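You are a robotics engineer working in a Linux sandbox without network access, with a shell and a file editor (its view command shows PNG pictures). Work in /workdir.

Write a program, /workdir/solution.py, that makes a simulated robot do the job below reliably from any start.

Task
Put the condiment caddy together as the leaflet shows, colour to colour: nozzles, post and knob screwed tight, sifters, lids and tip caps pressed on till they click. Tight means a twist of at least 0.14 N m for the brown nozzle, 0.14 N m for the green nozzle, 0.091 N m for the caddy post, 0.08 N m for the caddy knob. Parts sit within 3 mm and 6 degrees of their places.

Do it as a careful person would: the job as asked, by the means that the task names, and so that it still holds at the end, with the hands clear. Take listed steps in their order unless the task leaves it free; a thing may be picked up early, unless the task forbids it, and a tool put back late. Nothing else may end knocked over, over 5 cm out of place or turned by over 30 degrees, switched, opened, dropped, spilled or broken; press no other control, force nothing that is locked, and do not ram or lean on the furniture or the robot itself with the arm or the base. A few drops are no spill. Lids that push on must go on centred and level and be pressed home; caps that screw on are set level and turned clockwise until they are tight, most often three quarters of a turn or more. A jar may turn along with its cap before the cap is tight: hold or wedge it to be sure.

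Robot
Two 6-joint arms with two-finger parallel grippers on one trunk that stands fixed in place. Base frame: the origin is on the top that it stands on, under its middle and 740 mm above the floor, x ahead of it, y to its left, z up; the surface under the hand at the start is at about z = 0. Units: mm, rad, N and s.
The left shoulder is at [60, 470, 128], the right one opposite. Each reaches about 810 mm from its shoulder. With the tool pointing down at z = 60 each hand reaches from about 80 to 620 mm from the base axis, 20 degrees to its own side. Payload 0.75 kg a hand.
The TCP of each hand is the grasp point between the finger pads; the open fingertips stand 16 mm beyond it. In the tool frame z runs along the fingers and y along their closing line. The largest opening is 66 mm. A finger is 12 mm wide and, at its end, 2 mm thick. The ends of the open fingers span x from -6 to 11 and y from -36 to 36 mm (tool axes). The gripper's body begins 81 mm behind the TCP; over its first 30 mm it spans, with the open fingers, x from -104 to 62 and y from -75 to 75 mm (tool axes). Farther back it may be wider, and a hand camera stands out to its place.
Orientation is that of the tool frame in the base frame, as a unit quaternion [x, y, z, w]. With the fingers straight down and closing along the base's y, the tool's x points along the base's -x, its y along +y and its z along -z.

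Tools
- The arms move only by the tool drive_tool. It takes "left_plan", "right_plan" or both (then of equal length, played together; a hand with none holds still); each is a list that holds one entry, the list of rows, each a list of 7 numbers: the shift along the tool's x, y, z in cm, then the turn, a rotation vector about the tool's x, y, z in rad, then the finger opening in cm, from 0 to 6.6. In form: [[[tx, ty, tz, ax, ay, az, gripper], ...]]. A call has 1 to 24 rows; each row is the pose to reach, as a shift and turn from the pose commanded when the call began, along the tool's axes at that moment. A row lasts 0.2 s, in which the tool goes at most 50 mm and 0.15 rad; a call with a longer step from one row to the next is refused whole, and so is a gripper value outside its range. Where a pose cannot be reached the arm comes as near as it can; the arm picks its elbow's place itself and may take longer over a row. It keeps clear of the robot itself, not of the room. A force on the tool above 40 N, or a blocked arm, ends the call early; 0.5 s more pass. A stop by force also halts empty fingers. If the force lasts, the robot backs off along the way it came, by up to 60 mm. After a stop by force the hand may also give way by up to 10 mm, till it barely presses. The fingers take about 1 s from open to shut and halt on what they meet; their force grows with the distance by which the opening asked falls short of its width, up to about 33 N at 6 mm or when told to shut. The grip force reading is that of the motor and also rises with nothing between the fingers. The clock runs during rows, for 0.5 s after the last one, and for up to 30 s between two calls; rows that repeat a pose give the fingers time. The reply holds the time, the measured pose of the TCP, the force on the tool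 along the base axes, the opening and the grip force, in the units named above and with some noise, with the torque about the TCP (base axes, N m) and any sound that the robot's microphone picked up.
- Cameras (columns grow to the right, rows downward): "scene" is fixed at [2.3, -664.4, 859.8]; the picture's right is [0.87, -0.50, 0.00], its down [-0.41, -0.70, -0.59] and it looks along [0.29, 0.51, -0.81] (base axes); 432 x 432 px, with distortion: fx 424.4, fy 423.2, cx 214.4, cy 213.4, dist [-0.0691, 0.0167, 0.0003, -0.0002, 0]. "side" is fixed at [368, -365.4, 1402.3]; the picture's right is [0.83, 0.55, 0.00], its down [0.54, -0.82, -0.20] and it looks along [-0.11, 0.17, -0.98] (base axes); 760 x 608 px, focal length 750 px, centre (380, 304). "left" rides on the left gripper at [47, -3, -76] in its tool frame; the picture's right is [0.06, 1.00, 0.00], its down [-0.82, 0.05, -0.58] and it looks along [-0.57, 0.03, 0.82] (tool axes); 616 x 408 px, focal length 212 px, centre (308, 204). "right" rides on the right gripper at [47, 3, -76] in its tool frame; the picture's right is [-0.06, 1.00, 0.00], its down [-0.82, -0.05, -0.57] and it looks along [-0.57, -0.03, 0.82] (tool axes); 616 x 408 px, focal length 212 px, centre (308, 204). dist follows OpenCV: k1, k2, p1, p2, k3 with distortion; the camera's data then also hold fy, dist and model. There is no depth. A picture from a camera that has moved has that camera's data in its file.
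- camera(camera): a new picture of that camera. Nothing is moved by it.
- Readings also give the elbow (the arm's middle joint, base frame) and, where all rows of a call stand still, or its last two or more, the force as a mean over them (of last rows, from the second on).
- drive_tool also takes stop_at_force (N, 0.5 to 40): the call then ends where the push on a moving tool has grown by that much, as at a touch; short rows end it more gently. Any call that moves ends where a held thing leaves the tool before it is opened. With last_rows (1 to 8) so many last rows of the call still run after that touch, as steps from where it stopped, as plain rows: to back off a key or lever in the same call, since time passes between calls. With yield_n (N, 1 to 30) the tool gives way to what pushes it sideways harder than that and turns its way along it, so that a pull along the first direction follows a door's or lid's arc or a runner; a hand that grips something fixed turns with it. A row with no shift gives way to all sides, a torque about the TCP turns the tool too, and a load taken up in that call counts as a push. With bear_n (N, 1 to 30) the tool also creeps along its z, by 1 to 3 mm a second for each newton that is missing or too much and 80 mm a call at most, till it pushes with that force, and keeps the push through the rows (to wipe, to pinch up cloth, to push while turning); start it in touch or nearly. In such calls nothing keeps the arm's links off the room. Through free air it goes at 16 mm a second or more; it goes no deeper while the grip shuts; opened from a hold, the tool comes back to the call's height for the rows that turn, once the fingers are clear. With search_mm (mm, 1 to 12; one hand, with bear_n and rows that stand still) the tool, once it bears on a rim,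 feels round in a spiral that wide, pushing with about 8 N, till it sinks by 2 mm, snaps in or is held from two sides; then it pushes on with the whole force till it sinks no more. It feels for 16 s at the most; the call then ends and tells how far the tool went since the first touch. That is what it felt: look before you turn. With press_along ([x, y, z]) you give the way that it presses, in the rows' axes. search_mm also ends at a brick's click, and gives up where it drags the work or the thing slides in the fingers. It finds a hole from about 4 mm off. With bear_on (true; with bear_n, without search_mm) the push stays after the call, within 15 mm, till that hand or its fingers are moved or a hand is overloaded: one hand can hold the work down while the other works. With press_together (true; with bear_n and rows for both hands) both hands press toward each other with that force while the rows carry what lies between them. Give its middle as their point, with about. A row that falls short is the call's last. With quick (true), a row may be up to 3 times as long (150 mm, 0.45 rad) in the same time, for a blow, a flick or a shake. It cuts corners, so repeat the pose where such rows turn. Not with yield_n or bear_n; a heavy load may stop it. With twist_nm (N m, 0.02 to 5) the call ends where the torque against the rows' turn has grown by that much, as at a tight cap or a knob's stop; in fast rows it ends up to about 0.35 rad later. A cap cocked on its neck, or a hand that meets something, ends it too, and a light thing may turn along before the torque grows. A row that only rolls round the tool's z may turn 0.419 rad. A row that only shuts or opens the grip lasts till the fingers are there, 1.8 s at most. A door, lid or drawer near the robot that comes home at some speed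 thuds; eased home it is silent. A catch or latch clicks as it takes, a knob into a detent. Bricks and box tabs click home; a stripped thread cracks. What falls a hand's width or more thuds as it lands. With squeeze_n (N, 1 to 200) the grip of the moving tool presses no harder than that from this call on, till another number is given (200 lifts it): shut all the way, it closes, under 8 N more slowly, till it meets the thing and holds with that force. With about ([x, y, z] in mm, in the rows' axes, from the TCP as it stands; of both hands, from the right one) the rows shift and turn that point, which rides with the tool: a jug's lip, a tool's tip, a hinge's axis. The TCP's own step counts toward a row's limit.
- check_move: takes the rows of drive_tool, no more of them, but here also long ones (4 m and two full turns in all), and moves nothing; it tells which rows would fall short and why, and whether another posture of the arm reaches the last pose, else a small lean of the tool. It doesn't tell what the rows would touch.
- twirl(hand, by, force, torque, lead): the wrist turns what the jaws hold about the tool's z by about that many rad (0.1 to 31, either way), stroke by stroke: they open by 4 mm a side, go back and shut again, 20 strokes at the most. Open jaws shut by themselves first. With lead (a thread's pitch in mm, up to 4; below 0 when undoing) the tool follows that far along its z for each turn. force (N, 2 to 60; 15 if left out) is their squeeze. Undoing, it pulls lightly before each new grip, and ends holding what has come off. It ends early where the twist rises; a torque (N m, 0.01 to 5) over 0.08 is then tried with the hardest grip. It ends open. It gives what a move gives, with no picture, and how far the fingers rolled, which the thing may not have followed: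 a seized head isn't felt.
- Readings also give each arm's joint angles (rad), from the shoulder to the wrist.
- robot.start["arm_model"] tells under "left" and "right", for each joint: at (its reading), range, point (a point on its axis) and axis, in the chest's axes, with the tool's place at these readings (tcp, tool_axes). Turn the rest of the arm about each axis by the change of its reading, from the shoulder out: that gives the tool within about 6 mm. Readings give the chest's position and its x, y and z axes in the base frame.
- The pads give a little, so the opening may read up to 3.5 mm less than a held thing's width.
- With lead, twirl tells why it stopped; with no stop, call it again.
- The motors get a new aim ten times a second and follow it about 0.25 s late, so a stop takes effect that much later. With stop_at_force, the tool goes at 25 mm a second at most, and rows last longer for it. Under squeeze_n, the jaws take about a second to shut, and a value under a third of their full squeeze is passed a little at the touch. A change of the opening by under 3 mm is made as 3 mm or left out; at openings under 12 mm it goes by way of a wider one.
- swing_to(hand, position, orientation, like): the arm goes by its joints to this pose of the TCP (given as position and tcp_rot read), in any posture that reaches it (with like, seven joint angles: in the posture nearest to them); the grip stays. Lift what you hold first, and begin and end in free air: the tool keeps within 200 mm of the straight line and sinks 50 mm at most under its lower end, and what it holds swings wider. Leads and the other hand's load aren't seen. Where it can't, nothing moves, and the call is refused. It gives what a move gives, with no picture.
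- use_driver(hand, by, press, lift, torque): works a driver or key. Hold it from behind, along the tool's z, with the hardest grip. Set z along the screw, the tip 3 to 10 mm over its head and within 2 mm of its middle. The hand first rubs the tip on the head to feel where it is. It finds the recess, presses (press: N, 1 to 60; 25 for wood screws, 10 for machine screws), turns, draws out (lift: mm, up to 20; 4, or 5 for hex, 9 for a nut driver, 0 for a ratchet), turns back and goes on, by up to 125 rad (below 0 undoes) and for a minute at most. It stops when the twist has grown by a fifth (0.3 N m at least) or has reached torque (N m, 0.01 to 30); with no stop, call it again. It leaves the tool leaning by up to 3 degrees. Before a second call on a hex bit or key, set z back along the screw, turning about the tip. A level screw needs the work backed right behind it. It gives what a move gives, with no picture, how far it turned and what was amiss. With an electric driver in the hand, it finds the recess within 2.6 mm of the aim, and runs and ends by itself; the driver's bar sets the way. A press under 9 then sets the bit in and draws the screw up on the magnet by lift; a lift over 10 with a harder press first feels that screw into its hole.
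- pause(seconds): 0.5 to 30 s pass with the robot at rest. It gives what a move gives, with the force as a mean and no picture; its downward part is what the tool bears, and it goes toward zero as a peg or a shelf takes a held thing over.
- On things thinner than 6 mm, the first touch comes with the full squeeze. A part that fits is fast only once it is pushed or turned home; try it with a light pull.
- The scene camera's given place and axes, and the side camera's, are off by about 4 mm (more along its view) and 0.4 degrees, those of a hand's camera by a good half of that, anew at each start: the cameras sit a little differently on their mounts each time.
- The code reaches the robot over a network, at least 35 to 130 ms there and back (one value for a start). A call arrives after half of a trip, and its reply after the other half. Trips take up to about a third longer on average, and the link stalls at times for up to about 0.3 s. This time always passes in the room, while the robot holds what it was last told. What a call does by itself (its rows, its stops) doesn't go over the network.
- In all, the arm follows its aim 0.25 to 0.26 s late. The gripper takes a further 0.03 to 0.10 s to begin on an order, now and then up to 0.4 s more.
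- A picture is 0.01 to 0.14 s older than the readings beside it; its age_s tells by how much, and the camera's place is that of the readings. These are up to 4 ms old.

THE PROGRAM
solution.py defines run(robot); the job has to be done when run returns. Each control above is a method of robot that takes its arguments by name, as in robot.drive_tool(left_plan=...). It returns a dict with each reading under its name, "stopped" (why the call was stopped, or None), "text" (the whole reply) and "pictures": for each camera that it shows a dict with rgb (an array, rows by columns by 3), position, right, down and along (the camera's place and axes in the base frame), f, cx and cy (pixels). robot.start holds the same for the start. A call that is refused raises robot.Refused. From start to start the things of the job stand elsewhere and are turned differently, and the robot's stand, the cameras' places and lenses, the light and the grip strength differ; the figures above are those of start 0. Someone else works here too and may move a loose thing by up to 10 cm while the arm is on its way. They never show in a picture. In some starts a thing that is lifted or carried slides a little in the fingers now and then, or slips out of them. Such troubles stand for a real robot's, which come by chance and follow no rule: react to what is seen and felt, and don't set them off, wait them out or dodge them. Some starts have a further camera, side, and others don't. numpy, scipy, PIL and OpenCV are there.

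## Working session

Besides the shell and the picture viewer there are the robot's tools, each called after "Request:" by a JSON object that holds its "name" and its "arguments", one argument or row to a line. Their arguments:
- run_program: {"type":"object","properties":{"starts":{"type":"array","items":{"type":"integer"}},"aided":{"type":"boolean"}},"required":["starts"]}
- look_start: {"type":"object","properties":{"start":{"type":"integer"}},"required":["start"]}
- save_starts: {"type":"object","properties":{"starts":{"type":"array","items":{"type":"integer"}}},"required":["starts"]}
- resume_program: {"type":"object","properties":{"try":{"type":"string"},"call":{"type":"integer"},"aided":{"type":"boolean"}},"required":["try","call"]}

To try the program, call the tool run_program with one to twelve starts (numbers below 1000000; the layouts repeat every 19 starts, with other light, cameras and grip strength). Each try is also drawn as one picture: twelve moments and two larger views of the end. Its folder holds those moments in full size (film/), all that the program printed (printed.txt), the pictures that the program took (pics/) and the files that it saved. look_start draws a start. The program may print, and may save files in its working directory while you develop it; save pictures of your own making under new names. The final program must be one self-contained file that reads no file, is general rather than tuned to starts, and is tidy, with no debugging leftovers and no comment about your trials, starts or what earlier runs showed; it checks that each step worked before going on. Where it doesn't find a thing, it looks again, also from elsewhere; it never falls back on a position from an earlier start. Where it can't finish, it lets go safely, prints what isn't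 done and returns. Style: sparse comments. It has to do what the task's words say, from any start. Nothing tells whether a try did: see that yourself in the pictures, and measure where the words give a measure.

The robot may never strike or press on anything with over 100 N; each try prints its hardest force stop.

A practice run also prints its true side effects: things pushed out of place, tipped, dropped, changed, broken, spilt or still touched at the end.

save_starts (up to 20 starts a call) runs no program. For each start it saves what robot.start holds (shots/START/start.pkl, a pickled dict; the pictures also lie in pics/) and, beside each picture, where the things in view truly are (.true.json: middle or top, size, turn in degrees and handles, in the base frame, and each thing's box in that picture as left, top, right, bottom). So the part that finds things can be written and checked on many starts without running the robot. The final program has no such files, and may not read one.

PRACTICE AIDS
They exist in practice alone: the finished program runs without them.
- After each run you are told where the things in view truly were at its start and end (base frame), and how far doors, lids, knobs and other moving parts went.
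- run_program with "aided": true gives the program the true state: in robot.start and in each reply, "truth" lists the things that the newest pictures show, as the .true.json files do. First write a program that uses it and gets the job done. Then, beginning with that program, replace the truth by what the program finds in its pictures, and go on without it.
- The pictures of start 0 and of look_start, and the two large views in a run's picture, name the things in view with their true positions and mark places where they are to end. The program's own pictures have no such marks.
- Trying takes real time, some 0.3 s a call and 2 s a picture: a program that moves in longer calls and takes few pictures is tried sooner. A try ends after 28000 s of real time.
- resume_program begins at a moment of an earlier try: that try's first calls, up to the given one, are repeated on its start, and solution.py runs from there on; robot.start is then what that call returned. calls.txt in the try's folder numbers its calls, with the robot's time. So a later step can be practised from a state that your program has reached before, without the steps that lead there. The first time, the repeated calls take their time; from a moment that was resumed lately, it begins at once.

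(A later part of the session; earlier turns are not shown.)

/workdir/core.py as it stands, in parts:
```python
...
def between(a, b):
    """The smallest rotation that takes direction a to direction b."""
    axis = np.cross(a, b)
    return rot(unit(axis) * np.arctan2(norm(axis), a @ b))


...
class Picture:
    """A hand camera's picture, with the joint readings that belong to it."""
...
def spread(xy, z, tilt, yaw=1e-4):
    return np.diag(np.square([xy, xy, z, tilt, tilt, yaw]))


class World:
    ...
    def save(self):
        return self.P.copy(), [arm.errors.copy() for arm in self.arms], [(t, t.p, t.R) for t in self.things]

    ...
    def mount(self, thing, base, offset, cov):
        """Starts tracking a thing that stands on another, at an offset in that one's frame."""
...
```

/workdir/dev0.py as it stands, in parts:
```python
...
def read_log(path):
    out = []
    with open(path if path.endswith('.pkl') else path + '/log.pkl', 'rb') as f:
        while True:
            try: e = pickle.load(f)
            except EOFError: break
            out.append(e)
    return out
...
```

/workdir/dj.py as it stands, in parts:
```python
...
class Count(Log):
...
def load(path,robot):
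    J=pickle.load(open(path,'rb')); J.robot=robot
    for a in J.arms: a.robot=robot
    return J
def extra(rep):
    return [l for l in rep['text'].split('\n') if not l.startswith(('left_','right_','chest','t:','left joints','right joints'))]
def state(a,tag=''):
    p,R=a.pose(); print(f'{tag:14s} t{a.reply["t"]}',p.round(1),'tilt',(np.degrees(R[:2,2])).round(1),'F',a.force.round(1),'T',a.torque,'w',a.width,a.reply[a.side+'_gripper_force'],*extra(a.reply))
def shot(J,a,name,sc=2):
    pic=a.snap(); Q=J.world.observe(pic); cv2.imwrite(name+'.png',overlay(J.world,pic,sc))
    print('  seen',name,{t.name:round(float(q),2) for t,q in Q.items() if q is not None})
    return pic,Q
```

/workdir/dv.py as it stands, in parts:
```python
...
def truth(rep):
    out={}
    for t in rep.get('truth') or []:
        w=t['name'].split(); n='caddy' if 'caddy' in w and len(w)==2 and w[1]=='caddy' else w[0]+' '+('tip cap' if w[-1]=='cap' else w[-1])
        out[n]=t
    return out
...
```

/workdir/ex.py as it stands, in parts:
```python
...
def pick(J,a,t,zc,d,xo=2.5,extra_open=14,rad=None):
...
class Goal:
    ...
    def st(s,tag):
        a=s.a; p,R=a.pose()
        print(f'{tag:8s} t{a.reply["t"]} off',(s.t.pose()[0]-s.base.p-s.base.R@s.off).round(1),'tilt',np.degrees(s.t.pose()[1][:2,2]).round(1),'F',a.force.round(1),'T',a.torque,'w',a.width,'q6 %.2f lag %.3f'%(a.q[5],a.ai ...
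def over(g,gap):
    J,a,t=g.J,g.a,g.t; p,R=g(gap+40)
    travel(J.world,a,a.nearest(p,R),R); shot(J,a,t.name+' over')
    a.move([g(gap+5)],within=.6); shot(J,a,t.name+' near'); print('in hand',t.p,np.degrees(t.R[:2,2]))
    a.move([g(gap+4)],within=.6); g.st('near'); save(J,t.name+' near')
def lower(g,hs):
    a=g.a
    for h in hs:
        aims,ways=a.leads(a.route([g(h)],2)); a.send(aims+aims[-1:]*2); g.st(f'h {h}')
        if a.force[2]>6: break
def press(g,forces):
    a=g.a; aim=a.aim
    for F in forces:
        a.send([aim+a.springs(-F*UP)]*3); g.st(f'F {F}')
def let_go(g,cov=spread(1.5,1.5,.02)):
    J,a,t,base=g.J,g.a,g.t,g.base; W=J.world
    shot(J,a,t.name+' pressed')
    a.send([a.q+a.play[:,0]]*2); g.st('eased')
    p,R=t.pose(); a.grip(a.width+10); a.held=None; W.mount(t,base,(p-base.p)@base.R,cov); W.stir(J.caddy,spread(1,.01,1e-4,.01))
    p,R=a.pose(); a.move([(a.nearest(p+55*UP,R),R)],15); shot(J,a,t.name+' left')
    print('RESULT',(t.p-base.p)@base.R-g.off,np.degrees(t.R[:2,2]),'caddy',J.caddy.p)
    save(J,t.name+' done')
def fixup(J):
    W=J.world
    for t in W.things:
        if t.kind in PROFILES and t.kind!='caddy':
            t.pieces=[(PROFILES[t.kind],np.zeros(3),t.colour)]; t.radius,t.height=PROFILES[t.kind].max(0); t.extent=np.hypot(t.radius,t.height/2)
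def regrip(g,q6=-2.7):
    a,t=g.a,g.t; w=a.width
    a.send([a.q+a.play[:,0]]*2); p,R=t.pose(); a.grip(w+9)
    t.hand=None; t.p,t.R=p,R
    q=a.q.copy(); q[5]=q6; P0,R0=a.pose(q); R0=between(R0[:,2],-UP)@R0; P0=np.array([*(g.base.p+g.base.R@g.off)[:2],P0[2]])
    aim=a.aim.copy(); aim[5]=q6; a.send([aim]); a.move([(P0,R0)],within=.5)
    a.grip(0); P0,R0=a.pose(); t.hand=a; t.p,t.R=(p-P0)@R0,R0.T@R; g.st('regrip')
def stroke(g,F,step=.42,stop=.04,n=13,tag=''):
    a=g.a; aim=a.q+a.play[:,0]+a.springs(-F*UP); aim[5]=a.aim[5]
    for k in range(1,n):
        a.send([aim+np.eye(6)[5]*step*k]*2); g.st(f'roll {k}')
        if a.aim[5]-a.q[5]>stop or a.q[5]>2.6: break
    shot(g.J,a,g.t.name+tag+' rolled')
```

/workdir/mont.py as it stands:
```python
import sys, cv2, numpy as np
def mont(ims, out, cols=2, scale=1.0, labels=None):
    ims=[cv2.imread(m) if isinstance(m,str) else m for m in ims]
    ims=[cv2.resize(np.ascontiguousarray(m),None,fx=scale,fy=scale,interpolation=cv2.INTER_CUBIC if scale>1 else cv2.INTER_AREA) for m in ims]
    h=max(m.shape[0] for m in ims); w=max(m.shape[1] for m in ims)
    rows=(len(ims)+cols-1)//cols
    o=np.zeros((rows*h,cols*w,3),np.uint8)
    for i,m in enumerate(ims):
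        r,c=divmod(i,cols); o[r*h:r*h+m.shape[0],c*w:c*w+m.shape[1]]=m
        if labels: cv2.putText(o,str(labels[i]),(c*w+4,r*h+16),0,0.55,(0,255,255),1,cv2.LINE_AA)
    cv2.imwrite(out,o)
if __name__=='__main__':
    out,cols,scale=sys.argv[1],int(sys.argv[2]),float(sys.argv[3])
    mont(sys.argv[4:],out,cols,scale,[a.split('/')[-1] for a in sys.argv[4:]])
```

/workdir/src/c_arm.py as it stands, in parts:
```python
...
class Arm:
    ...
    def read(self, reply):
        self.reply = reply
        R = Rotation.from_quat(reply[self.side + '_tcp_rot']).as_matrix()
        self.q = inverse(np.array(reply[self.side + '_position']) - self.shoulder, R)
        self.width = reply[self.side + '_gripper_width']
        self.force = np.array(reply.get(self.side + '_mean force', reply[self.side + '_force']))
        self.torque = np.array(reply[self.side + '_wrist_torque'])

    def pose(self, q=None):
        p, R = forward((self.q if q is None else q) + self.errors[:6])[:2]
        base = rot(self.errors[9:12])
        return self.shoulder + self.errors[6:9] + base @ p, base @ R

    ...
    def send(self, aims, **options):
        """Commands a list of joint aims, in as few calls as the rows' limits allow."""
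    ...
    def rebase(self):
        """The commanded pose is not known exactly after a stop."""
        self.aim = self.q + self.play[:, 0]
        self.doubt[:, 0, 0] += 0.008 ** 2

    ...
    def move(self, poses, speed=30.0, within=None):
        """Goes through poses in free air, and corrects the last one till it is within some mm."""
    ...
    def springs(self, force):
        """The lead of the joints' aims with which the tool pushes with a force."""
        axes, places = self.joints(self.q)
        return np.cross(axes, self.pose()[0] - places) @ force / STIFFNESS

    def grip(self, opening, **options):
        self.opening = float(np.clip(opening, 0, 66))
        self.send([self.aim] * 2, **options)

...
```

```bash
cd /workdir && cat > solution.py <<'E'
import sys; sys.path.insert(0,'/workdir')
from ex import *
def run(robot):
    robot=Count(robot); robot.n=360; J=load('/workdir/runs/011_start0/stroke2.ck',robot); W=J.world; L,R=J.arms; P=J.parts; fixup(J)
    t=P['nozzle','brown']; g=Goal(J,R,t,P['cruet','brown'],98*UP,-2.7); a=R
    regrip(g,-1.5); save(J,'regrip')
    def tr():
        rep=robot.camera(camera='right'); pic=Picture(a,rep['pictures']['right']); T=truth(rep)
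        print('     lag %.4f'%(a.aim[5]-pic.q[5]),'q6 %.1f'%np.degrees(pic.q[5]),[(n,T[n]['yaw'],T[n]['centre'][2]) for n in ('brown cruet','brown nozzle','caddy') if n in T])
    aim0=a.q+a.play[:,0]; F0=0
    for F in (0,8,16,24,30,34):
        for _ in range(3):
            if F: F0+=(F-a.force[2])*.9
            aim=aim0+a.springs(-F0*UP); aim[5]=a.aim[5]; a.send([aim]*3)
            if abs(F-a.force[2])<2: break
        g.st(f'F{F}')
        for k in range(2):
            aim=a.aim.copy(); a.send([aim+np.eye(6)[5]*.05*min(j,4) for j in range(1,8)]); g.st('  roll'); tr()
    a.send([a.q+a.play[:,0]]*3); g.st('eased'); tr()
    save(J,'tested')
E
```

```text
(no output)
```

Request:
{"name": "resume_program", "arguments": {
  "try": "011_start0",
  "call": 360,
  "aided": true
}}

```text
start 0: the program ran to its end; ended at 455 s after 45 calls; force stops 0; side effects: caddy soy is still touched; caddy soy inner is still touched; picture: runs/012_start0/film.png
truly, at the start (base frame, mm): condiment caddy middle [364.0, -138.0, 16.0], turned -100.0 degrees; blue salt shaker middle [424.0, 240.0, 38.0], turned -102.0 degrees; grey pepper shaker middle [424.0, -380.0, 38.0], turned -78.0 degrees; brown soy sauce cruet middle [424.0, -450.0, 59.0], turned -114.0 degrees; red chilli shaker middle [415.0, 171.0, 38.0], turned -122.0 degrees; yellow garlic shaker middle [350.0, -520.0, 38.0], turned -78.0 degrees; green vinegar cruet middle [380.0, 89.0, 59.0], turned 111.0 degrees; blue sifter middle [284.0, -396.0, 11.0], turned 34.0 degrees; blue shaker lid middle [265.0, 101.0, 14.0], turned -26.0 degrees; grey sifter middle [276.0, 170.0, 11.0], turned 90.0 degrees; grey shaker lid middle [346.0, -293.0, 14.0], turned 167.0 degrees; brown nozzle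 middle [276.0, 30.0, 22.0], turned 90.0 degrees; brown tip cap middle [276.0, -450.0, 17.0], turned 90.0 degrees; red sifter middle [350.0, -450.0, 11.0], turned 90.0 degrees; red shaker lid middle [267.0, -317.0, 14.0], turned 165.0 degrees; yellow sifter middle [360.0, 17.0, 11.0], turned 141.0 degrees
truly, at the end (base frame, mm): condiment caddy middle [363.0, -138.0, 16.0], turned -100.0 degrees; blue salt shaker middle [424.0, 240.0, 38.0], turned -102.0 degrees; brown soy sauce cruet middle [408.0, -178.0, 71.0], turned 66.0 degrees; red chilli shaker middle [415.0, 171.0, 38.0], turned -122.0 degrees; yellow garlic shaker middle [373.0, -79.0, 50.0], turned -75.0 degrees; green vinegar cruet middle [380.0, 89.0, 59.0], turned 111.0 degrees; blue sifter middle [284.0, -396.0, 11.0], turned 34.0 degrees; blue shaker lid middle [265.0, 101.0, 14.0], turned -26.0 degrees; grey sifter middle [276.0, 170.0, 11.0], turned 90.0 degrees; grey shaker lid middle [307.0, -157.0, 84.0], turned 62.0 degrees; brown nozzle middle [408.0, -177.0, 132.0], turned -32.0 degrees; brown tip cap middle [276.0, -450.0, 17.0], turned 90.0 degrees; red sifter middle [348.0, -517.0, 11.0], turned 157.0 degrees; red shaker lid middle [267.0, -317.0, 14.0], turned 165.0 degrees; yellow sifter middle [373.0, -79.0, 81.0], turned 35.0 degrees; yellow shaker lid middle [350.0, 240.0, 14.0], turned 90.0 degrees
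7. ] T [-0.05  0.03  0.06] w 32.5 q6 -0.72 lag 0.012
  roll   t432.2 off [-2.6 -2.1 -0.7] tilt [-0.1  0.8] F [ 0.7 -0.2 17. ] T [-0.07  0.1   0.1 ] w 32.5 q6 -0.51 lag 0.009
     lag 0.0082 q6 -29.4 [('brown cruet', 135.0, 71.0), ('brown nozzle', 43.0, 132.0), ('caddy', -100.0, 16.0)]
  roll   t434.2 off [-3.2 -2.3 -0.8] tilt [-0.   0.9] F [ 0.1  0.5 15.7] T [ 0.1  -0.04  0.05] w 32.5 q6 -0.31 lag 0.008
     lag 0.0063 q6 -17.8 [('brown cruet', 124.0, 71.0), ('brown nozzle', 32.0, 132.0), ('caddy', -100.0, 16.0)]
F24      t436.6 off [-3.3 -2.1 -1.6] tilt [0.1 0.8] F [ 2.2  1.5 24.6] T [-0.1   0.02 -0.1 ] w 32.5 q6 -0.31 lag 0.003
  roll   t438.6 off [-3.8 -3.  -3.6] tilt [0.4 1. ] F [ 1.2  0.3 22.5] T [-0.01 -0.12  0.09] w 32.3 q6 -0.12 lag 0.016
     lag 0.0123 q6 -6.7 [('brown cruet', 119.0, 71.0), ('brown nozzle', 24.0, 132.0), ('caddy', -100.0, 16.0)]
  roll   t440.6 off [-3.7 -3.  -3.9] tilt [0.5 1.1] F [ 1.9  1.4 22.3] T [ 0.   -0.01  0.11] w 32.3 q6 0.08 lag 0.011
     lag 0.0081 q6 5.0 [('brown cruet', 111.0, 71.0), ('brown nozzle', 12.0, 132.0), ('caddy', -100.0, 16.0)]
F30      t444.2 off [-5.  -3.7 -8.6] tilt [0.8 1.2] F [ 2.3  1.3 30. ] T [-0.04 -0.07  0.06] w 32.5 q6 0.09 lag 0.005
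  roll   t446.2 off [-5.3 -3.5 -8.9] tilt [1.1 1.4] F [ 2.4  1.4 31.4] T [ 0.11 -0.08  0.11] w 32.5 q6 0.28 lag 0.015
     lag 0.0105 q6 16.3 [('brown cruet', 100.0, 71.0), ('brown nozzle', 1.0, 132.0), ('caddy', -100.0, 16.0)]
  roll   t448.2 off [-6.  -2.2 -9. ] tilt [1.3 1.3] F [ 3.   2.8 31.6] T [0.2  0.04 0.1 ] w 32.5 q6 0.48 lag 0.014
     lag 0.0105 q6 27.8 [('brown cruet', 89.0, 71.0), ('brown nozzle', -10.0, 132.0), ('caddy', -100.0, 16.0)]
F34      t449.5 off [-5.6 -2.1 -9.4] tilt [1.  1.2] F [ 2.6  1.4 33.1] T [ 0.27 -0.16  0.07] w 32.5 q6 0.48 lag 0.011
  roll   t451.4 off [-5.9 -1.5 -9.4] tilt [1.3 1.1] F [ 2.4  1.6 33.5] T [ 0.38 -0.11  0.17] w 32.5 q6 0.68 lag 0.015
     lag 0.0120 q6 39.2 [('brown cruet', 78.0, 71.0), ('brown nozzle', -21.0, 132.0), ('caddy', -100.0, 16.0)]
  roll   t453.5 off [-5.6 -0.5 -9.3] tilt [1.3 1. ] F [ 3.7  3.2 32.6] T [ 0.41 -0.04  0.11] w 32.5 q6 0.89 lag 0.010
     lag 0.0084 q6 50.8 [('brown cruet', 66.0, 71.0), ('brown nozzle', -32.0, 132.0), ('caddy', -100.0, 16.0)]
eased    t454.9 off [-5.9 -0.5 -8.3] tilt [1.2 0.9] F [-0.5 -0.3  3.2] T [ 0.03 -0.02  0.  ] w 32.6 q6 0.89 lag 0.002
     lag 0.0012 q6 50.8 [('brown cruet', 66.0, 71.0), ('brown nozzle', -32.0, 132.0), ('caddy', -100.0, 16.0)]
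checkpoint tested call 405
```

```bash
cd /workdir && grep -v seen runs/012_start0/printed.txt | cut -c1-200 | head -18; python3 - <<'E'
from dev0 import *
L=read_log('runs/012_start0')
print(L[-3][2]['text']); 
for n,k,r in L[-1:]:
    print({a:b for a,b in r['pictures']['right'].items() if a!='rgb'}); print(r['truth'][3])
import glob
from mont import mont
fs=sorted(glob.glob('runs/012_start0/pics/*right.png'))
mont([fs[-13],fs[-9],fs[-5],fs[-1]],'v/a.png',2,1.4)
E
```

```text
place 11.983665128357462 -2.8797932657906435
regrip   t417.4 off [ 0.2 -1.7  0.6] tilt [-0.6  0.1] F [3.2 2.8 0.1] T [-0.04 -0.03 -0.04] w 32.5 q6 -1.50 lag -0.003
checkpoint regrip call 369
F0       t418.6 off [-0.  -1.8  0.6] tilt [-0.5  0.1] F [ 0.7  0.7 -0. ] T [ 0.02 -0.01 -0.03] w 32.5 q6 -1.50 lag 0.000
  roll   t420.6 off [-0.  -2.5  0.9] tilt [-0.6  0.4] F [ 0.6 -0.4  0.1] T [0.06 0.05 0.02] w 32.5 q6 -1.31 lag 0.010
     lag 0.0077 q6 -75.2 [('brown cruet', 175.0, 72.0), ('brown nozzle', 88.0, 133.0), ('caddy', -100.0, 16.0)]
  roll   t422.6 off [-0.9 -2.5  1. ] tilt [-0.4  0.5] F [-0.5 -1.  -0.2] T [ 0.05 -0.03  0.04] w 32.5 q6 -1.11 lag 0.010
     lag 0.0090 q6 -63.8 [('brown cruet', 164.0, 72.0), ('brown nozzle', 76.0, 133.0), ('caddy', -100.0, 16.0)]
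F8       t425.0 off [-1.1 -2.3  0. ] tilt [-0.4  0.5] F [0.2 0.3 8.5] T [ 0.12 -0.07  0.01] w 32.5 q6 -1.11 lag 0.007
  roll   t427.0 off [-1.6 -2.3 -0. ] tilt [-0.3  0.6] F [ 1.2  0.6 10.5] T [-0.09 -0.04  0.06] w 32.5 q6 -0.92 lag 0.018
     lag 0.0157 q6 -52.7 [('brown cruet', 153.0, 71.0), ('brown nozzle', 65.0, 132.0), ('caddy', -100.0, 16.0)]
  roll   t429.0 off [-2.4 -2.2 -0. ] tilt [-0.2  0.8] F [-0.5 -1.   7.4] T [ 0.09 -0.18  0.05] w 32.5 q6 -0.72 lag 0.014
     lag 0.0119 q6 -41.1 [('brown cruet', 142.0, 71.0), ('brown nozzle', 54.0, 132.0), ('caddy', -100.0, 16.0)]
F16      t430.2 off [-2.3 -2.1 -0.3] tilt [-0.1  0.7] F [ 1.3  0.7 17. ] T [-0.05  0.03  0.06] w 32.5 q6 -0.72 lag 0.012
  roll   t432.2 off [-2.6 -2.1 -0.7] tilt [-0.1  0.8] F [ 0.7 -0.2 17. ] T [-0.07  0.1   0.1 ] w 32.5 q6 -0.51 lag 0.009
     lag 0.0082 q6 -29.4 [('brown cruet', 135.0, 71.0), ('brown nozzle', 43.0, 132.0), ('caddy', -100.0, 16.0)]
  roll   t434.2 off [-3.2 -2.3 -0.8] tilt [-0.   0.9] F [ 0.1  0.5 15.7] T [ 0.1  -0.04  0.05] w 32.5 q6 -0.31 lag 0.008
     lag 0.0063 q6 -17.8 [('brown cruet', 124.0, 71.0), ('brown nozzle', 32.0, 132.0), ('caddy', -100.0, 16.0)]
taken
{'position': array([ 358.8, -162.8,  199.2]), 'right': array([0.2403, 0.9707, 0.0083]), 'down': array([ 0.7978, -0.2024,  0.568 ]), 'along': array([ 0.553 , -0.1298, -0.823 ]), 'f': 212.3, 'cx': 308.0, 'cy': 204.0, 'age_s': 0.036}
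{'name': 'red chilli shaker', 'centre': [415.0, 171.0, 38.0], 'size': [42.0, 42.0, 68.0], 'yaw': -122.0, 'tilt': 0, 'foot_top_z': [4.0, 72.0]}
```

View /workdir/v/a.png

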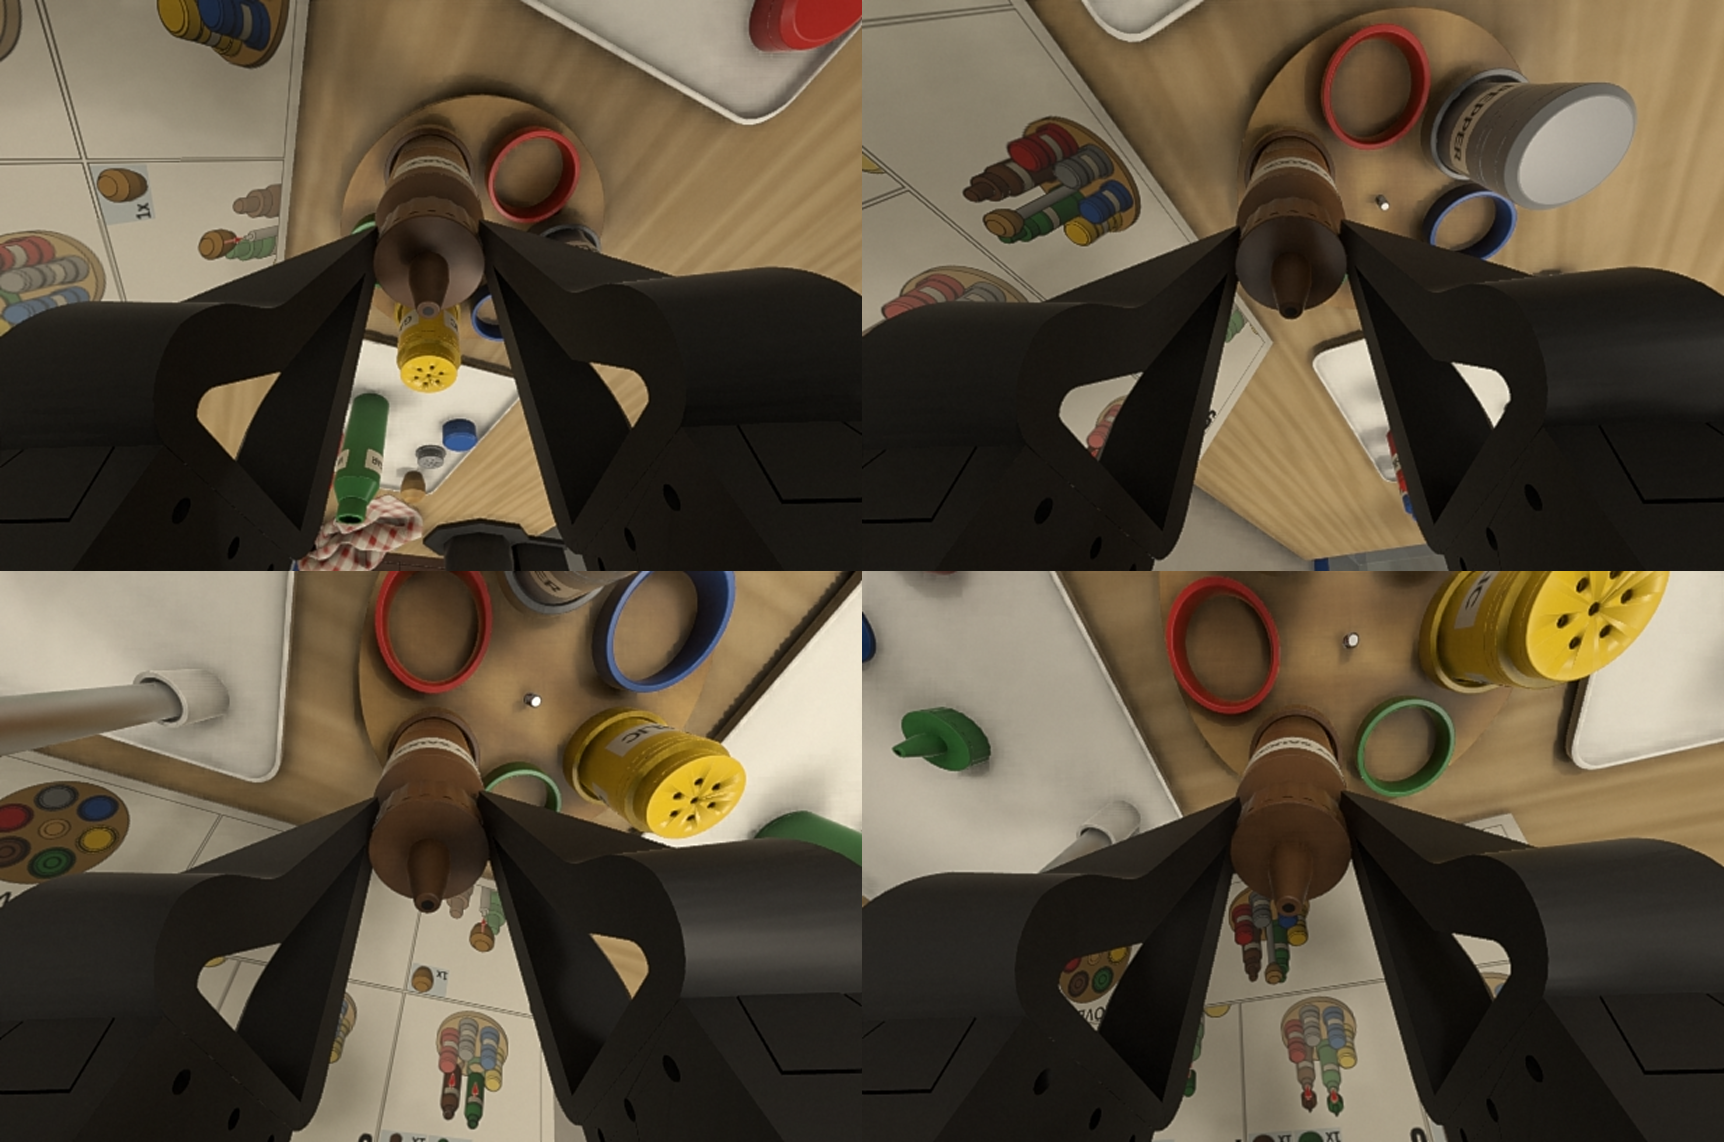

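```bash
cd /workdir && cat > solution.py <<'E'
import sys; sys.path.insert(0,'/workdir')
from ex import *
def run(robot):
    robot=Count(robot); robot.n=369; J=load('/workdir/runs/012_start0/regrip.ck',robot); W=J.world; L,R=J.arms; P=J.parts; fixup(J)
    t=P['nozzle','brown']; g=Goal(J,R,t,P['cruet','brown'],98*UP,-2.7); a=R
    def tr():
        rep=robot.camera(camera='right'); pic=Picture(a,rep['pictures']['right']); T=truth(rep)
        print('     q6 %.1f'%np.degrees(pic.q[5]),[(n,T[n]['yaw']) for n in ('brown cruet','brown nozzle','caddy') if n in T],'rel',(T['brown nozzle']['yaw']-T['brown cruet']['yaw'])%360)
    aim0=a.q+a.play[:,0]; F0=0
    def roll(by,n,**k):
        rep=robot.drive_tool(right_plan=[[[0,0,0,0,0,by*(j+1)/n,0] for j in range(n)]],**k); q=a.q[5]; a.read(rep)
        a.aim=a.aim.copy(); a.aim[5]=a.aim[5]+by if not rep['stopped'] else a.q[5]
        print('   ',k,'turned %.3f'%(a.q[5]-q),'Fz',a.force[2],'Tz',a.torque[2],rep['stopped'],extra(rep)); return rep['stopped']
    for F in (0,10,20):
        for _ in range(3):
            if F: F0+=(F-a.force[2])*.9
            aim=aim0+a.springs(-F0*UP); aim[5]=a.aim[5]; a.send([aim]*3)
            if abs(F-a.force[2])<2: break
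        g.st(f'F{F}')
        for tw in (.02,.04,.06,.08,.1,.12,.15,.18):
            roll(-.01,1); s=roll(.3,8,twist_nm=tw)
            if not s: break
        tr()
E
```

```text
(no output)
```

Request:
{"name": "resume_program", "arguments": {
  "try": "012_start0",
  "call": 369,
  "aided": true
}}

```text
start 0: the program ran to its end; ended at 440 s after 18 calls; force stops 0; side effects: caddy soy inner is still touched; picture: runs/013_start0/film.png
truly, at the start (base frame, mm): condiment caddy middle [364.0, -138.0, 16.0], turned -100.0 degrees; blue salt shaker middle [424.0, 240.0, 38.0], turned -102.0 degrees; grey pepper shaker middle [424.0, -380.0, 38.0], turned -78.0 degrees; brown soy sauce cruet middle [424.0, -450.0, 59.0], turned -114.0 degrees; red chilli shaker middle [415.0, 171.0, 38.0], turned -122.0 degrees; yellow garlic shaker middle [350.0, -520.0, 38.0], turned -78.0 degrees; green vinegar cruet middle [380.0, 89.0, 59.0], turned 111.0 degrees; blue sifter middle [284.0, -396.0, 11.0], turned 34.0 degrees; blue shaker lid middle [265.0, 101.0, 14.0], turned -26.0 degrees; grey sifter middle [276.0, 170.0, 11.0], turned 90.0 degrees; grey shaker lid middle [346.0, -293.0, 14.0], turned 167.0 degrees; brown nozzle middle [276.0, 30.0, 22.0], turned 90.0 degrees; brown tip cap middle [276.0, -450.0, 17.0], turned 90.0 degrees; red sifter middle [350.0, -450.0, 11.0], turned 90.0 degrees; red shaker lid middle [267.0, -317.0, 14.0], turned 165.0 degrees; yellow sifter middle [360.0, 17.0, 11.0], turned 141.0 degrees
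truly, at the end (base frame, mm): condiment caddy middle [364.0, -138.0, 16.0], turned -100.0 degrees; blue salt shaker middle [424.0, 240.0, 38.0], turned -102.0 degrees; grey pepper shaker middle [308.0, -157.0, 50.0], turned -138.0 degrees; brown soy sauce cruet middle [410.0, -177.0, 71.0], turned 139.0 degrees; red chilli shaker middle [415.0, 171.0, 38.0], turned -122.0 degrees; yellow garlic shaker middle [373.0, -79.0, 50.0], turned -74.0 degrees; green vinegar cruet middle [380.0, 89.0, 59.0], turned 111.0 degrees; blue sifter middle [284.0, -396.0, 11.0], turned 34.0 degrees; blue shaker lid middle [265.0, 101.0, 14.0], turned -26.0 degrees; grey sifter middle [276.0, 170.0, 11.0], turned 90.0 degrees; grey shaker lid middle [308.0, -157.0, 84.0], turned 63.0 degrees; brown nozzle middle [410.0, -177.0, 132.0], turned 49.0 degrees; brown tip cap middle [276.0, -450.0, 17.0], turned 90.0 degrees; red sifter middle [348.0, -517.0, 11.0], turned 157.0 degrees; red shaker lid middle [267.0, -317.0, 14.0], turned 165.0 degrees; yellow sifter middle [373.0, -79.0, 81.0], turned 36.0 degrees
place 11.995876206287921 -2.8797932657906435
F0       t418.6 off [ 0.3 -1.7  0.7] tilt [-0.6  0.1] F [0.9 0.8 0. ] T [ 0.04 -0.07 -0.05] w 32.5 q6 -1.50 lag -0.001
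    {} turned -0.013 Fz 0.2 Tz -0.04 None []
    {'twist_nm': 0.02} turned 0.294 Fz 0.1 Tz 0.03 None []
     q6 -70.0 [('brown cruet', 170.0), ('brown nozzle', 82.0), ('caddy', -100.0)] rel 272.0
F10      t425.6 off [-0.9 -2.3 -0.2] tilt [-0.5  0.5] F [ 0.6  0.7 10.3] T [ 0.14 -0.24  0.02] w 32.5 q6 -1.22 lag 0.003
    {} turned -0.006 Fz 11.0 Tz -0.06 None []
    {'twist_nm': 0.02} turned 0.021 Fz 3.7 Tz -0.11 stopped in row 3 (right hand): the torque grew by the amount asked; the commanded pose is now the measured one ['stopped in row 3 (right hand): the torque grew by the amount asked; the commanded pose is now the measured one']
    {} turned -0.013 Fz 2.5 Tz -0.09 None []
    {'twist_nm': 0.04} turned 0.287 Fz -0.3 Tz 0.04 None []
     q6 -52.9 [('brown cruet', 154.0), ('brown nozzle', 65.0), ('caddy', -100.0)] rel 271.0
F20      t434.3 off [-1.4 -3.2 -0.5] tilt [-0.4  0.7] F [ 2.5  1.5 20.9] T [ 0.07 -0.05 -0.04] w 32.5 q6 -0.92 lag 0.012
    {} turned 0.000 Fz 21.3 Tz -0.05 None []
    {'twist_nm': 0.02} turned 0.026 Fz 3.5 Tz -0.08 stopped in row 3 (right hand): the torque grew by the amount asked; the commanded pose is now the measured one ['stopped in row 3 (right hand): the torque grew by the amount asked; the commanded pose is now the measured one']
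    {} turned -0.014 Fz 3.2 Tz -0.03 None []
    {'twist_nm': 0.04} turned 0.286 Fz 2.5 Tz 0.02 None []
     q6 -35.7 [('brown cruet', 139.0), ('brown nozzle', 49.0), ('caddy', -100.0)] rel 270.0
```

```bash
cd /workdir && python3 - <<'E'
s=open('solution.py').read()
s=s[:s.index("    for F in (0,10,20):")]+"""    for F in (10,15,20):
        for tw in (.2,.15,.12,.1,.08,.06,.04):
            if abs(F-a.force[2])>2:
                aim0=a.q+a.play[:,0]; F0=0
                for _ in range(3):
                    F0+=(F-a.force[2])*.9
                    aim=aim0+a.springs(-F0*UP); aim[5]=a.aim[5]; a.send([aim]*3)
                    if abs(F-a.force[2])<2: break
                g.st(f'F{F}')
            roll(-.02,1); s=roll(.16,6,twist_nm=tw)
            if s: a.rebase(); break
        tr()
"""
s=s.replace(",rep['stopped'],extra(rep))",",bool(rep['stopped']))")
open('solution.py','w').write(s)
E
```

```text
(no output)
```

Request:
{"name": "resume_program", "arguments": {
  "try": "012_start0",
  "call": 369,
  "aided": true
}}

```text
start 0: the program ran to its end; ended at 470 s after 40 calls; force stops 0; side effects: caddy soy inner is still touched; picture: runs/014_start0/film.png
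truly, at the start (base frame, mm): condiment caddy middle [364.0, -138.0, 16.0], turned -100.0 degrees; blue salt shaker middle [424.0, 240.0, 38.0], turned -102.0 degrees; grey pepper shaker middle [424.0, -380.0, 38.0], turned -78.0 degrees; brown soy sauce cruet middle [424.0, -450.0, 59.0], turned -114.0 degrees; red chilli shaker middle [415.0, 171.0, 38.0], turned -122.0 degrees; yellow garlic shaker middle [350.0, -520.0, 38.0], turned -78.0 degrees; green vinegar cruet middle [380.0, 89.0, 59.0], turned 111.0 degrees; blue sifter middle [284.0, -396.0, 11.0], turned 34.0 degrees; blue shaker lid middle [265.0, 101.0, 14.0], turned -26.0 degrees; grey sifter middle [276.0, 170.0, 11.0], turned 90.0 degrees; grey shaker lid middle [346.0, -293.0, 14.0], turned 167.0 degrees; brown nozzle middle [276.0, 30.0, 22.0], turned 90.0 degrees; brown tip cap middle [276.0, -450.0, 17.0], turned 90.0 degrees; red sifter middle [350.0, -450.0, 11.0], turned 90.0 degrees; red shaker lid middle [267.0, -317.0, 14.0], turned 165.0 degrees; yellow sifter middle [360.0, 17.0, 11.0], turned 141.0 degrees
truly, at the end (base frame, mm): condiment caddy middle [364.0, -138.0, 16.0], turned -100.0 degrees; blue salt shaker middle [424.0, 240.0, 38.0], turned -102.0 degrees; grey pepper shaker middle [308.0, -157.0, 50.0], turned -138.0 degrees; brown soy sauce cruet middle [409.0, -177.0, 71.0], turned 108.0 degrees; red chilli shaker middle [415.0, 171.0, 38.0], turned -122.0 degrees; yellow garlic shaker middle [373.0, -79.0, 50.0], turned -75.0 degrees; green vinegar cruet middle [380.0, 89.0, 59.0], turned 111.0 degrees; blue sifter middle [284.0, -396.0, 11.0], turned 34.0 degrees; blue shaker lid middle [265.0, 101.0, 14.0], turned -26.0 degrees; grey sifter middle [276.0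, 170.0, 11.0], turned 90.0 degrees; grey shaker lid middle [307.0, -157.0, 84.0], turned 62.0 degrees; brown nozzle middle [408.0, -178.0, 132.0], turned 11.0 degrees; brown tip cap middle [276.0, -450.0, 17.0], turned 90.0 degrees; red sifter middle [348.0, -517.0, 11.0], turned 157.0 degrees; red shaker lid middle [267.0, -317.0, 14.0], turned 165.0 degrees; yellow sifter middle [373.0, -79.0, 81.0], turned 36.0 degrees
place 11.995876206287921 -2.8797932657906435
F10      t419.8 off [-0.2 -2.  -0.2] tilt [-0.5  0.1] F [ 1.   1.2 10.8] T [0.02 0.03 0.02] w 32.5 q6 -1.51 lag 0.003
    {} turned -0.007 Fz 11.3 Tz -0.11 False
    {'twist_nm': 0.2} turned 0.131 Fz 10.4 Tz 0.09 False
    {} turned 0.001 Fz 10.8 Tz -0.07 False
    {'twist_nm': 0.15} turned 0.139 Fz 10.4 Tz 0.13 False
    {} turned -0.001 Fz 10.3 Tz -0.08 False
    {'twist_nm': 0.12} turned 0.141 Fz 8.6 Tz 0.11 False
    {} turned 0.000 Fz 9.3 Tz -0.04 False
    {'twist_nm': 0.1} turned 0.146 Fz 8.2 Tz 0.09 False
    {} turned 0.004 Fz 9.2 Tz -0.06 False
    {'twist_nm': 0.08} turned 0.131 Fz 9.2 Tz 0.11 False
    {} turned 0.000 Fz 9.7 Tz -0.01 False
    {'twist_nm': 0.06} turned 0.137 Fz 8.0 Tz 0.14 False
    {} turned 0.003 Fz 8.8 Tz 0.0 False
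    {'twist_nm': 0.04} turned 0.027 Fz 2.3 Tz -0.09 True
     q6 -37.4 [('brown cruet', 139.0), ('brown nozzle', 50.0), ('caddy', -100.0)] rel 271.0
F15      t443.3 off [-2.3 -2.4 -0.2] tilt [-0.1  0.7] F [ 1.1  0.7 14.7] T [ 0.09 -0.11  0.03] w 32.5 q6 -0.66 lag 0.008
    {} turned -0.007 Fz 15.2 Tz -0.14 False
    {'twist_nm': 0.2} turned 0.137 Fz 15.5 Tz 0.13 False
    {} turned 0.000 Fz 15.9 Tz -0.07 False
    {'twist_nm': 0.15} turned 0.144 Fz 13.9 Tz 0.15 False
    {} turned -0.004 Fz 13.8 Tz -0.15 False
    {'twist_nm': 0.12} turned 0.141 Fz 14.2 Tz 0.15 False
    {} turned 0.000 Fz 16.0 Tz -0.08 False
    {'twist_nm': 0.1} turned 0.037 Fz 3.5 Tz -0.08 True
     q6 -12.1 [('brown cruet', 119.0), ('brown nozzle', 25.0), ('caddy', -100.0)] rel 266.0
F20      t457.8 off [-3.7 -3.3 -0.7] tilt [-0.2  0.8] F [ 2.1  1.6 19.9] T [ 0.12 -0.06 -0.02] w 32.5 q6 -0.21 lag 0.002
    {} turned -0.013 Fz 20.2 Tz -0.14 False
    {'twist_nm': 0.2} turned 0.136 Fz 17.4 Tz 0.18 False
F20      t464.6 off [-3.9 -3.2 -1.3] tilt [-0.1  0.9] F [ 2.9  2.1 20.1] T [-0.03  0.08 -0.01] w 32.5 q6 -0.08 lag 0.010
    {} turned -0.008 Fz 21.0 Tz -0.08 False
    {'twist_nm': 0.15} turned 0.141 Fz 20.2 Tz 0.18 False
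    {} turned -0.000 Fz 20.2 Tz -0.09 False
    {'twist_nm': 0.12} turned 0.029 Fz 4.5 Tz -0.07 True
     q6 4.8 [('brown cruet', 108.0), ('brown nozzle', 11.0), ('caddy', -100.0)] rel 263.0
```

```bash
cd /workdir && cut -c1-170 runs/014_start0/printed.txt | head -24
```

```text
place 11.995876206287921 -2.8797932657906435
F10      t419.8 off [-0.2 -2.  -0.2] tilt [-0.5  0.1] F [ 1.   1.2 10.8] T [0.02 0.03 0.02] w 32.5 q6 -1.51 lag 0.003
    {} turned -0.007 Fz 11.3 Tz -0.11 False
    {'twist_nm': 0.2} turned 0.131 Fz 10.4 Tz 0.09 False
    {} turned 0.001 Fz 10.8 Tz -0.07 False
    {'twist_nm': 0.15} turned 0.139 Fz 10.4 Tz 0.13 False
    {} turned -0.001 Fz 10.3 Tz -0.08 False
    {'twist_nm': 0.12} turned 0.141 Fz 8.6 Tz 0.11 False
    {} turned 0.000 Fz 9.3 Tz -0.04 False
    {'twist_nm': 0.1} turned 0.146 Fz 8.2 Tz 0.09 False
    {} turned 0.004 Fz 9.2 Tz -0.06 False
    {'twist_nm': 0.08} turned 0.131 Fz 9.2 Tz 0.11 False
    {} turned 0.000 Fz 9.7 Tz -0.01 False
    {'twist_nm': 0.06} turned 0.137 Fz 8.0 Tz 0.14 False
    {} turned 0.003 Fz 8.8 Tz 0.0 False
    {'twist_nm': 0.04} turned 0.027 Fz 2.3 Tz -0.09 True
     q6 -37.4 [('brown cruet', 139.0), ('brown nozzle', 50.0), ('caddy', -100.0)] rel 271.0
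F15      t443.3 off [-2.3 -2.4 -0.2] tilt [-0.1  0.7] F [ 1.1  0.7 14.7] T [ 0.09 -0.11  0.03] w 32.5 q6 -0.66 lag 0.008
    {} turned -0.007 Fz 15.2 Tz -0.14 False
    {'twist_nm': 0.2} turned 0.137 Fz 15.5 Tz 0.13 False
    {} turned 0.000 Fz 15.9 Tz -0.07 False
    {'twist_nm': 0.15} turned 0.144 Fz 13.9 Tz 0.15 False
    {} turned -0.004 Fz 13.8 Tz -0.15 False
    {'twist_nm': 0.12} turned 0.141 Fz 14.2 Tz 0.15 False
```

```bash
cd /workdir && python3 - <<'E'
s=open('solution.py').read()
s=s[:s.index("    for F in (10,15,20):")]+"""    a.send([a.q+a.play[:,0]]*2); p,Rt=t.pose(); a.grip(42); a.held=None; W.mount(t,g.base,(p-g.base.p)@g.base.R,spread(1,1,.01))
    P0,R0=a.pose(); R0=between(R0[:,2],-UP)@R0
    a.move([(P0+30*UP,R0)],15); a.grip(24); shot(J,a,'above'); print((t.p-J.caddy.p),t.R[:,2])
    top=t.p+14.4*UP
    a.move([(top-R0@[3.7,0,20],R0)],10,within=.6); state(a,'near')
    a.move([(top-R0@[3.7,0,15.5],R0)],3); state(a,'on'); shot(J,a,'on')
    aim0=a.aim; F0=0
    for F in (15,22,28,34):
        for _ in range(3):
            F0+=(F-a.force[2])*.9
            aim=aim0+a.springs(-F0*UP); aim[5]=a.aim[5]; a.send([aim]*3)
            if abs(F-a.force[2])<2: break
        state(a,f'F{F}')
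        for k in range(3): roll(.15,5)
        state(a,''); tr()
    shot(J,a,'end')
    a.send([a.q+a.play[:,0]]*2); P0,R0=a.pose(); a.move([(P0+30*UP,R0)],15); tr(); shot(J,a,'left'); save(J,'tight')
"""
open('solution.py','w').write(s)
E
```

```text
(no output)
```

Request:
{"name": "resume_program", "arguments": {
  "try": "012_start0",
  "call": 369,
  "aided": true
}}

```text
start 0: the program ran to its end; ended at 455 s after 37 calls; force stops 0; side effects: none; picture: runs/015_start0/film.png
truly, at the start (base frame, mm): condiment caddy middle [364.0, -138.0, 16.0], turned -100.0 degrees; blue salt shaker middle [424.0, 240.0, 38.0], turned -102.0 degrees; grey pepper shaker middle [424.0, -380.0, 38.0], turned -78.0 degrees; brown soy sauce cruet middle [424.0, -450.0, 59.0], turned -114.0 degrees; red chilli shaker middle [415.0, 171.0, 38.0], turned -122.0 degrees; yellow garlic shaker middle [350.0, -520.0, 38.0], turned -78.0 degrees; green vinegar cruet middle [380.0, 89.0, 59.0], turned 111.0 degrees; blue sifter middle [284.0, -396.0, 11.0], turned 34.0 degrees; blue shaker lid middle [265.0, 101.0, 14.0], turned -26.0 degrees; grey sifter middle [276.0, 170.0, 11.0], turned 90.0 degrees; grey shaker lid middle [346.0, -293.0, 14.0], turned 167.0 degrees; brown nozzle middle [276.0, 30.0, 22.0], turned 90.0 degrees; brown tip cap middle [276.0, -450.0, 17.0], turned 90.0 degrees; red sifter middle [350.0, -450.0, 11.0], turned 90.0 degrees; red shaker lid middle [267.0, -317.0, 14.0], turned 165.0 degrees; yellow sifter middle [360.0, 17.0, 11.0], turned 141.0 degrees
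truly, at the end (base frame, mm): condiment caddy middle [364.0, -138.0, 16.0], turned -100.0 degrees; blue salt shaker middle [424.0, 240.0, 38.0], turned -102.0 degrees; grey pepper shaker middle [308.0, -157.0, 50.0], turned -138.0 degrees; brown soy sauce cruet middle [409.0, -177.0, 71.0], turned 120.0 degrees; red chilli shaker middle [415.0, 171.0, 38.0], turned -122.0 degrees; yellow garlic shaker middle [373.0, -79.0, 50.0], turned -75.0 degrees; green vinegar cruet middle [380.0, 89.0, 59.0], turned 111.0 degrees; blue sifter middle [284.0, -396.0, 11.0], turned 34.0 degrees; blue shaker lid middle [265.0, 101.0, 14.0], turned -26.0 degrees; grey sifter middle [276.0, 170.0, 11.0], turned 90.0 degrees; grey shaker lid middle [307.0, -157.0, 84.0], turned 62.0 degrees; brown nozzle middle [409.0, -177.0, 132.0], turned 9.0 degrees; brown tip cap middle [276.0, -450.0, 17.0], turned 90.0 degrees; red sifter middle [348.0, -517.0, 11.0], turned 157.0 degrees; red shaker lid middle [267.0, -317.0, 14.0], turned 165.0 degrees; yellow sifter middle [373.0, -79.0, 81.0], turned 35.0 degrees
.5] tilt [0.1 0.1] F [ 3.2  3.2 -0.5] T [-0.02  0.02  0.02] w 24.5 0.0
on             t426.0 [ 404.7 -172.8  146.4] tilt [-0.   0.1] F [1.9 1.  3.2] T [-0.05  0.02  0.07] w 24.5 0.1
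  seen on {'caddy': 0.68, 'yellow sifter': 0.54, 'red lid': 0.73, 'blue lid': 0.76, 'brown cruet': 0.39, 'grey sifter': 0.77, 'brown nozzle': 0.52}
F15            t427.4 [ 404.8 -172.9  145.9] tilt [0.1 0.1] F [ 1.5  1.7 16. ] T [-0.09  0.04  0.02] w 24.5 0.0
    {} turned 0.138 Fz 15.5 Tz 0.14 False
    {} turned 0.155 Fz 15.9 Tz 0.21 False
    {} turned 0.148 Fz 15.4 Tz 0.14 False
               t432.1 [ 405.7 -173.6  146.3] tilt [0.3 0.3] F [ 3.1  0.5 15.4] T [-0.11 -0.07  0.14] w 10.2 33.0
     q6 -60.3 [('brown cruet', 173.0), ('brown nozzle', 78.0), ('caddy', -100.0)] rel 265.0
F22            t433.4 [ 405.3 -173.9  146. ] tilt [0.2 0.3] F [ 1.6  1.2 20.9] T [-0.11 -0.03  0.05] w 22.8 0.0
    {} turned 0.145 Fz 20.8 Tz 0.21 False
    {} turned 0.147 Fz 21.0 Tz 0.2 False
    {} turned 0.152 Fz 21.1 Tz 0.17 False
               t438.1 [ 406.3 -174.4  145.9] tilt [0.5 0.1] F [ 2.1  0.9 21.1] T [-0.01 -0.21  0.17] w 10.4 33.4
     q6 -34.6 [('brown cruet', 156.0), ('brown nozzle', 56.0), ('caddy', -100.0)] rel 260.0
F28            t441.7 [ 404.1 -174.4  145.4] tilt [-0.1  0.1] F [ 0.5  0.6 28.8] T [-0.22 -0.06  0.01] w 22.4 0.1
    {} turned 0.143 Fz 26.5 Tz 0.21 False
    {} turned 0.152 Fz 27.0 Tz 0.23 False
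    {} turned 0.147 Fz 28.5 Tz 0.2 False
               t446.4 [ 406.3 -175.5  145.5] tilt [0.3 0. ] F [ 2.5  0.4 28.5] T [ 0.05 -0.03  0.2 ] w 10.4 33.0
     q6 -8.6 [('brown cruet', 138.0), ('brown nozzle', 33.0), ('caddy', -100.0)] rel 255.0
F34            t447.6 [ 405.9 -176.1  145.2] tilt [ 0.3 -0.1] F [ 3.5  2.2 33.8] T [-0.15  0.06  0.05] w 21.8 0.0
    {} turned 0.137 Fz 33.8 Tz 0.23 False
    {} turned 0.147 Fz 33.5 Tz 0.32 False
    {} turned 0.149 Fz 33.6 Tz 0.2 False
               t452.3 [ 405.6 -176.6  145.2] tilt [ 0.1 -0. ] F [ 2.8  0.3 33.6] T [-0.06 -0.03  0.2 ] w 10.4 33.2
     q6 16.8 [('brown cruet', 121.0), ('brown nozzle', 9.0), ('caddy', -100.0)] rel 248.0
  seen end {'caddy': 0.59, 'yellow sifter': 0.51, 'yellow shaker': 0.36, 'brown nozzle': 0.19, 'brown cruet': 0.36, 'post': 0.48}
     q6 17.0 [('brown cruet', 120.0), ('brown nozzle', 9.0), ('caddy', -100.0)] rel 249.0
  seen left {'caddy': 0.63, 'yellow sifter': 0.54, 'yellow shaker': 0.39, 'green cruet': 0.75, 'brown nozzle': 0.31, 'brown cruet': 0.38, 'post': 0.63}
checkpoint tight call 406
```

```bash
cd /workdir && cut -c1-170 runs/015_start0/printed.txt | head -16
```

```text
place 11.995876206287921 -2.8797932657906435
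  seen above {'caddy': 0.68, 'tray': 0.97, 'yellow sifter': 0.57, 'red lid': 0.76, 'blue lid': 0.75, 'brown cruet': 0.42, 'grey sifter': 0.78, 'brown nozzle': 0.57}
[ 46.62 -38.96 116.43] [-0.  0.  1.]
near           t425.1 [ 404.4 -172.3  150.5] tilt [0.1 0.1] F [ 3.2  3.2 -0.5] T [-0.02  0.02  0.02] w 24.5 0.0
on             t426.0 [ 404.7 -172.8  146.4] tilt [-0.   0.1] F [1.9 1.  3.2] T [-0.05  0.02  0.07] w 24.5 0.1
  seen on {'caddy': 0.68, 'yellow sifter': 0.54, 'red lid': 0.73, 'blue lid': 0.76, 'brown cruet': 0.39, 'grey sifter': 0.77, 'brown nozzle': 0.52}
F15            t427.4 [ 404.8 -172.9  145.9] tilt [0.1 0.1] F [ 1.5  1.7 16. ] T [-0.09  0.04  0.02] w 24.5 0.0
    {} turned 0.138 Fz 15.5 Tz 0.14 False
    {} turned 0.155 Fz 15.9 Tz 0.21 False
    {} turned 0.148 Fz 15.4 Tz 0.14 False
               t432.1 [ 405.7 -173.6  146.3] tilt [0.3 0.3] F [ 3.1  0.5 15.4] T [-0.11 -0.07  0.14] w 10.2 33.0
     q6 -60.3 [('brown cruet', 173.0), ('brown nozzle', 78.0), ('caddy', -100.0)] rel 265.0
F22            t433.4 [ 405.3 -173.9  146. ] tilt [0.2 0.3] F [ 1.6  1.2 20.9] T [-0.11 -0.03  0.05] w 22.8 0.0
    {} turned 0.145 Fz 20.8 Tz 0.21 False
    {} turned 0.147 Fz 21.0 Tz 0.2 False
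    {} turned 0.152 Fz 21.1 Tz 0.17 False
```

```bash
cd /workdir && cat > solution.py <<'E'
import sys; sys.path.insert(0,'/workdir')
from ex import *
def run(robot):
    robot=Count(robot); robot.n=406; J=load('/workdir/runs/015_start0/tight.ck',robot); W=J.world; L,R=J.arms; P=J.parts; fixup(J); a=R
    t=P['tip cap','brown']; pick(J,R,t,14,6)
    g=Goal(J,R,t,P['nozzle','brown'],15*UP); over(g,20); lower(g,[17,14,11,8,6,4,2,0,-2]); press(g,[4,8,12,16,20]); let_go(g)
    t=P['post','steel']; pick(J,R,t,135,0,0)
    p,Rr=a.pose(); a.move([(p+15*UP,Rr)],15)
    g=Goal(J,R,t,J.caddy,DECK*UP,-2.7); over(g,10); lower(g,[11,9,7,5,3,1]); save(J,'post on')
    stroke(g,8,tag='1')
    save(J,'post1')
E
```

```text
(no output)
```

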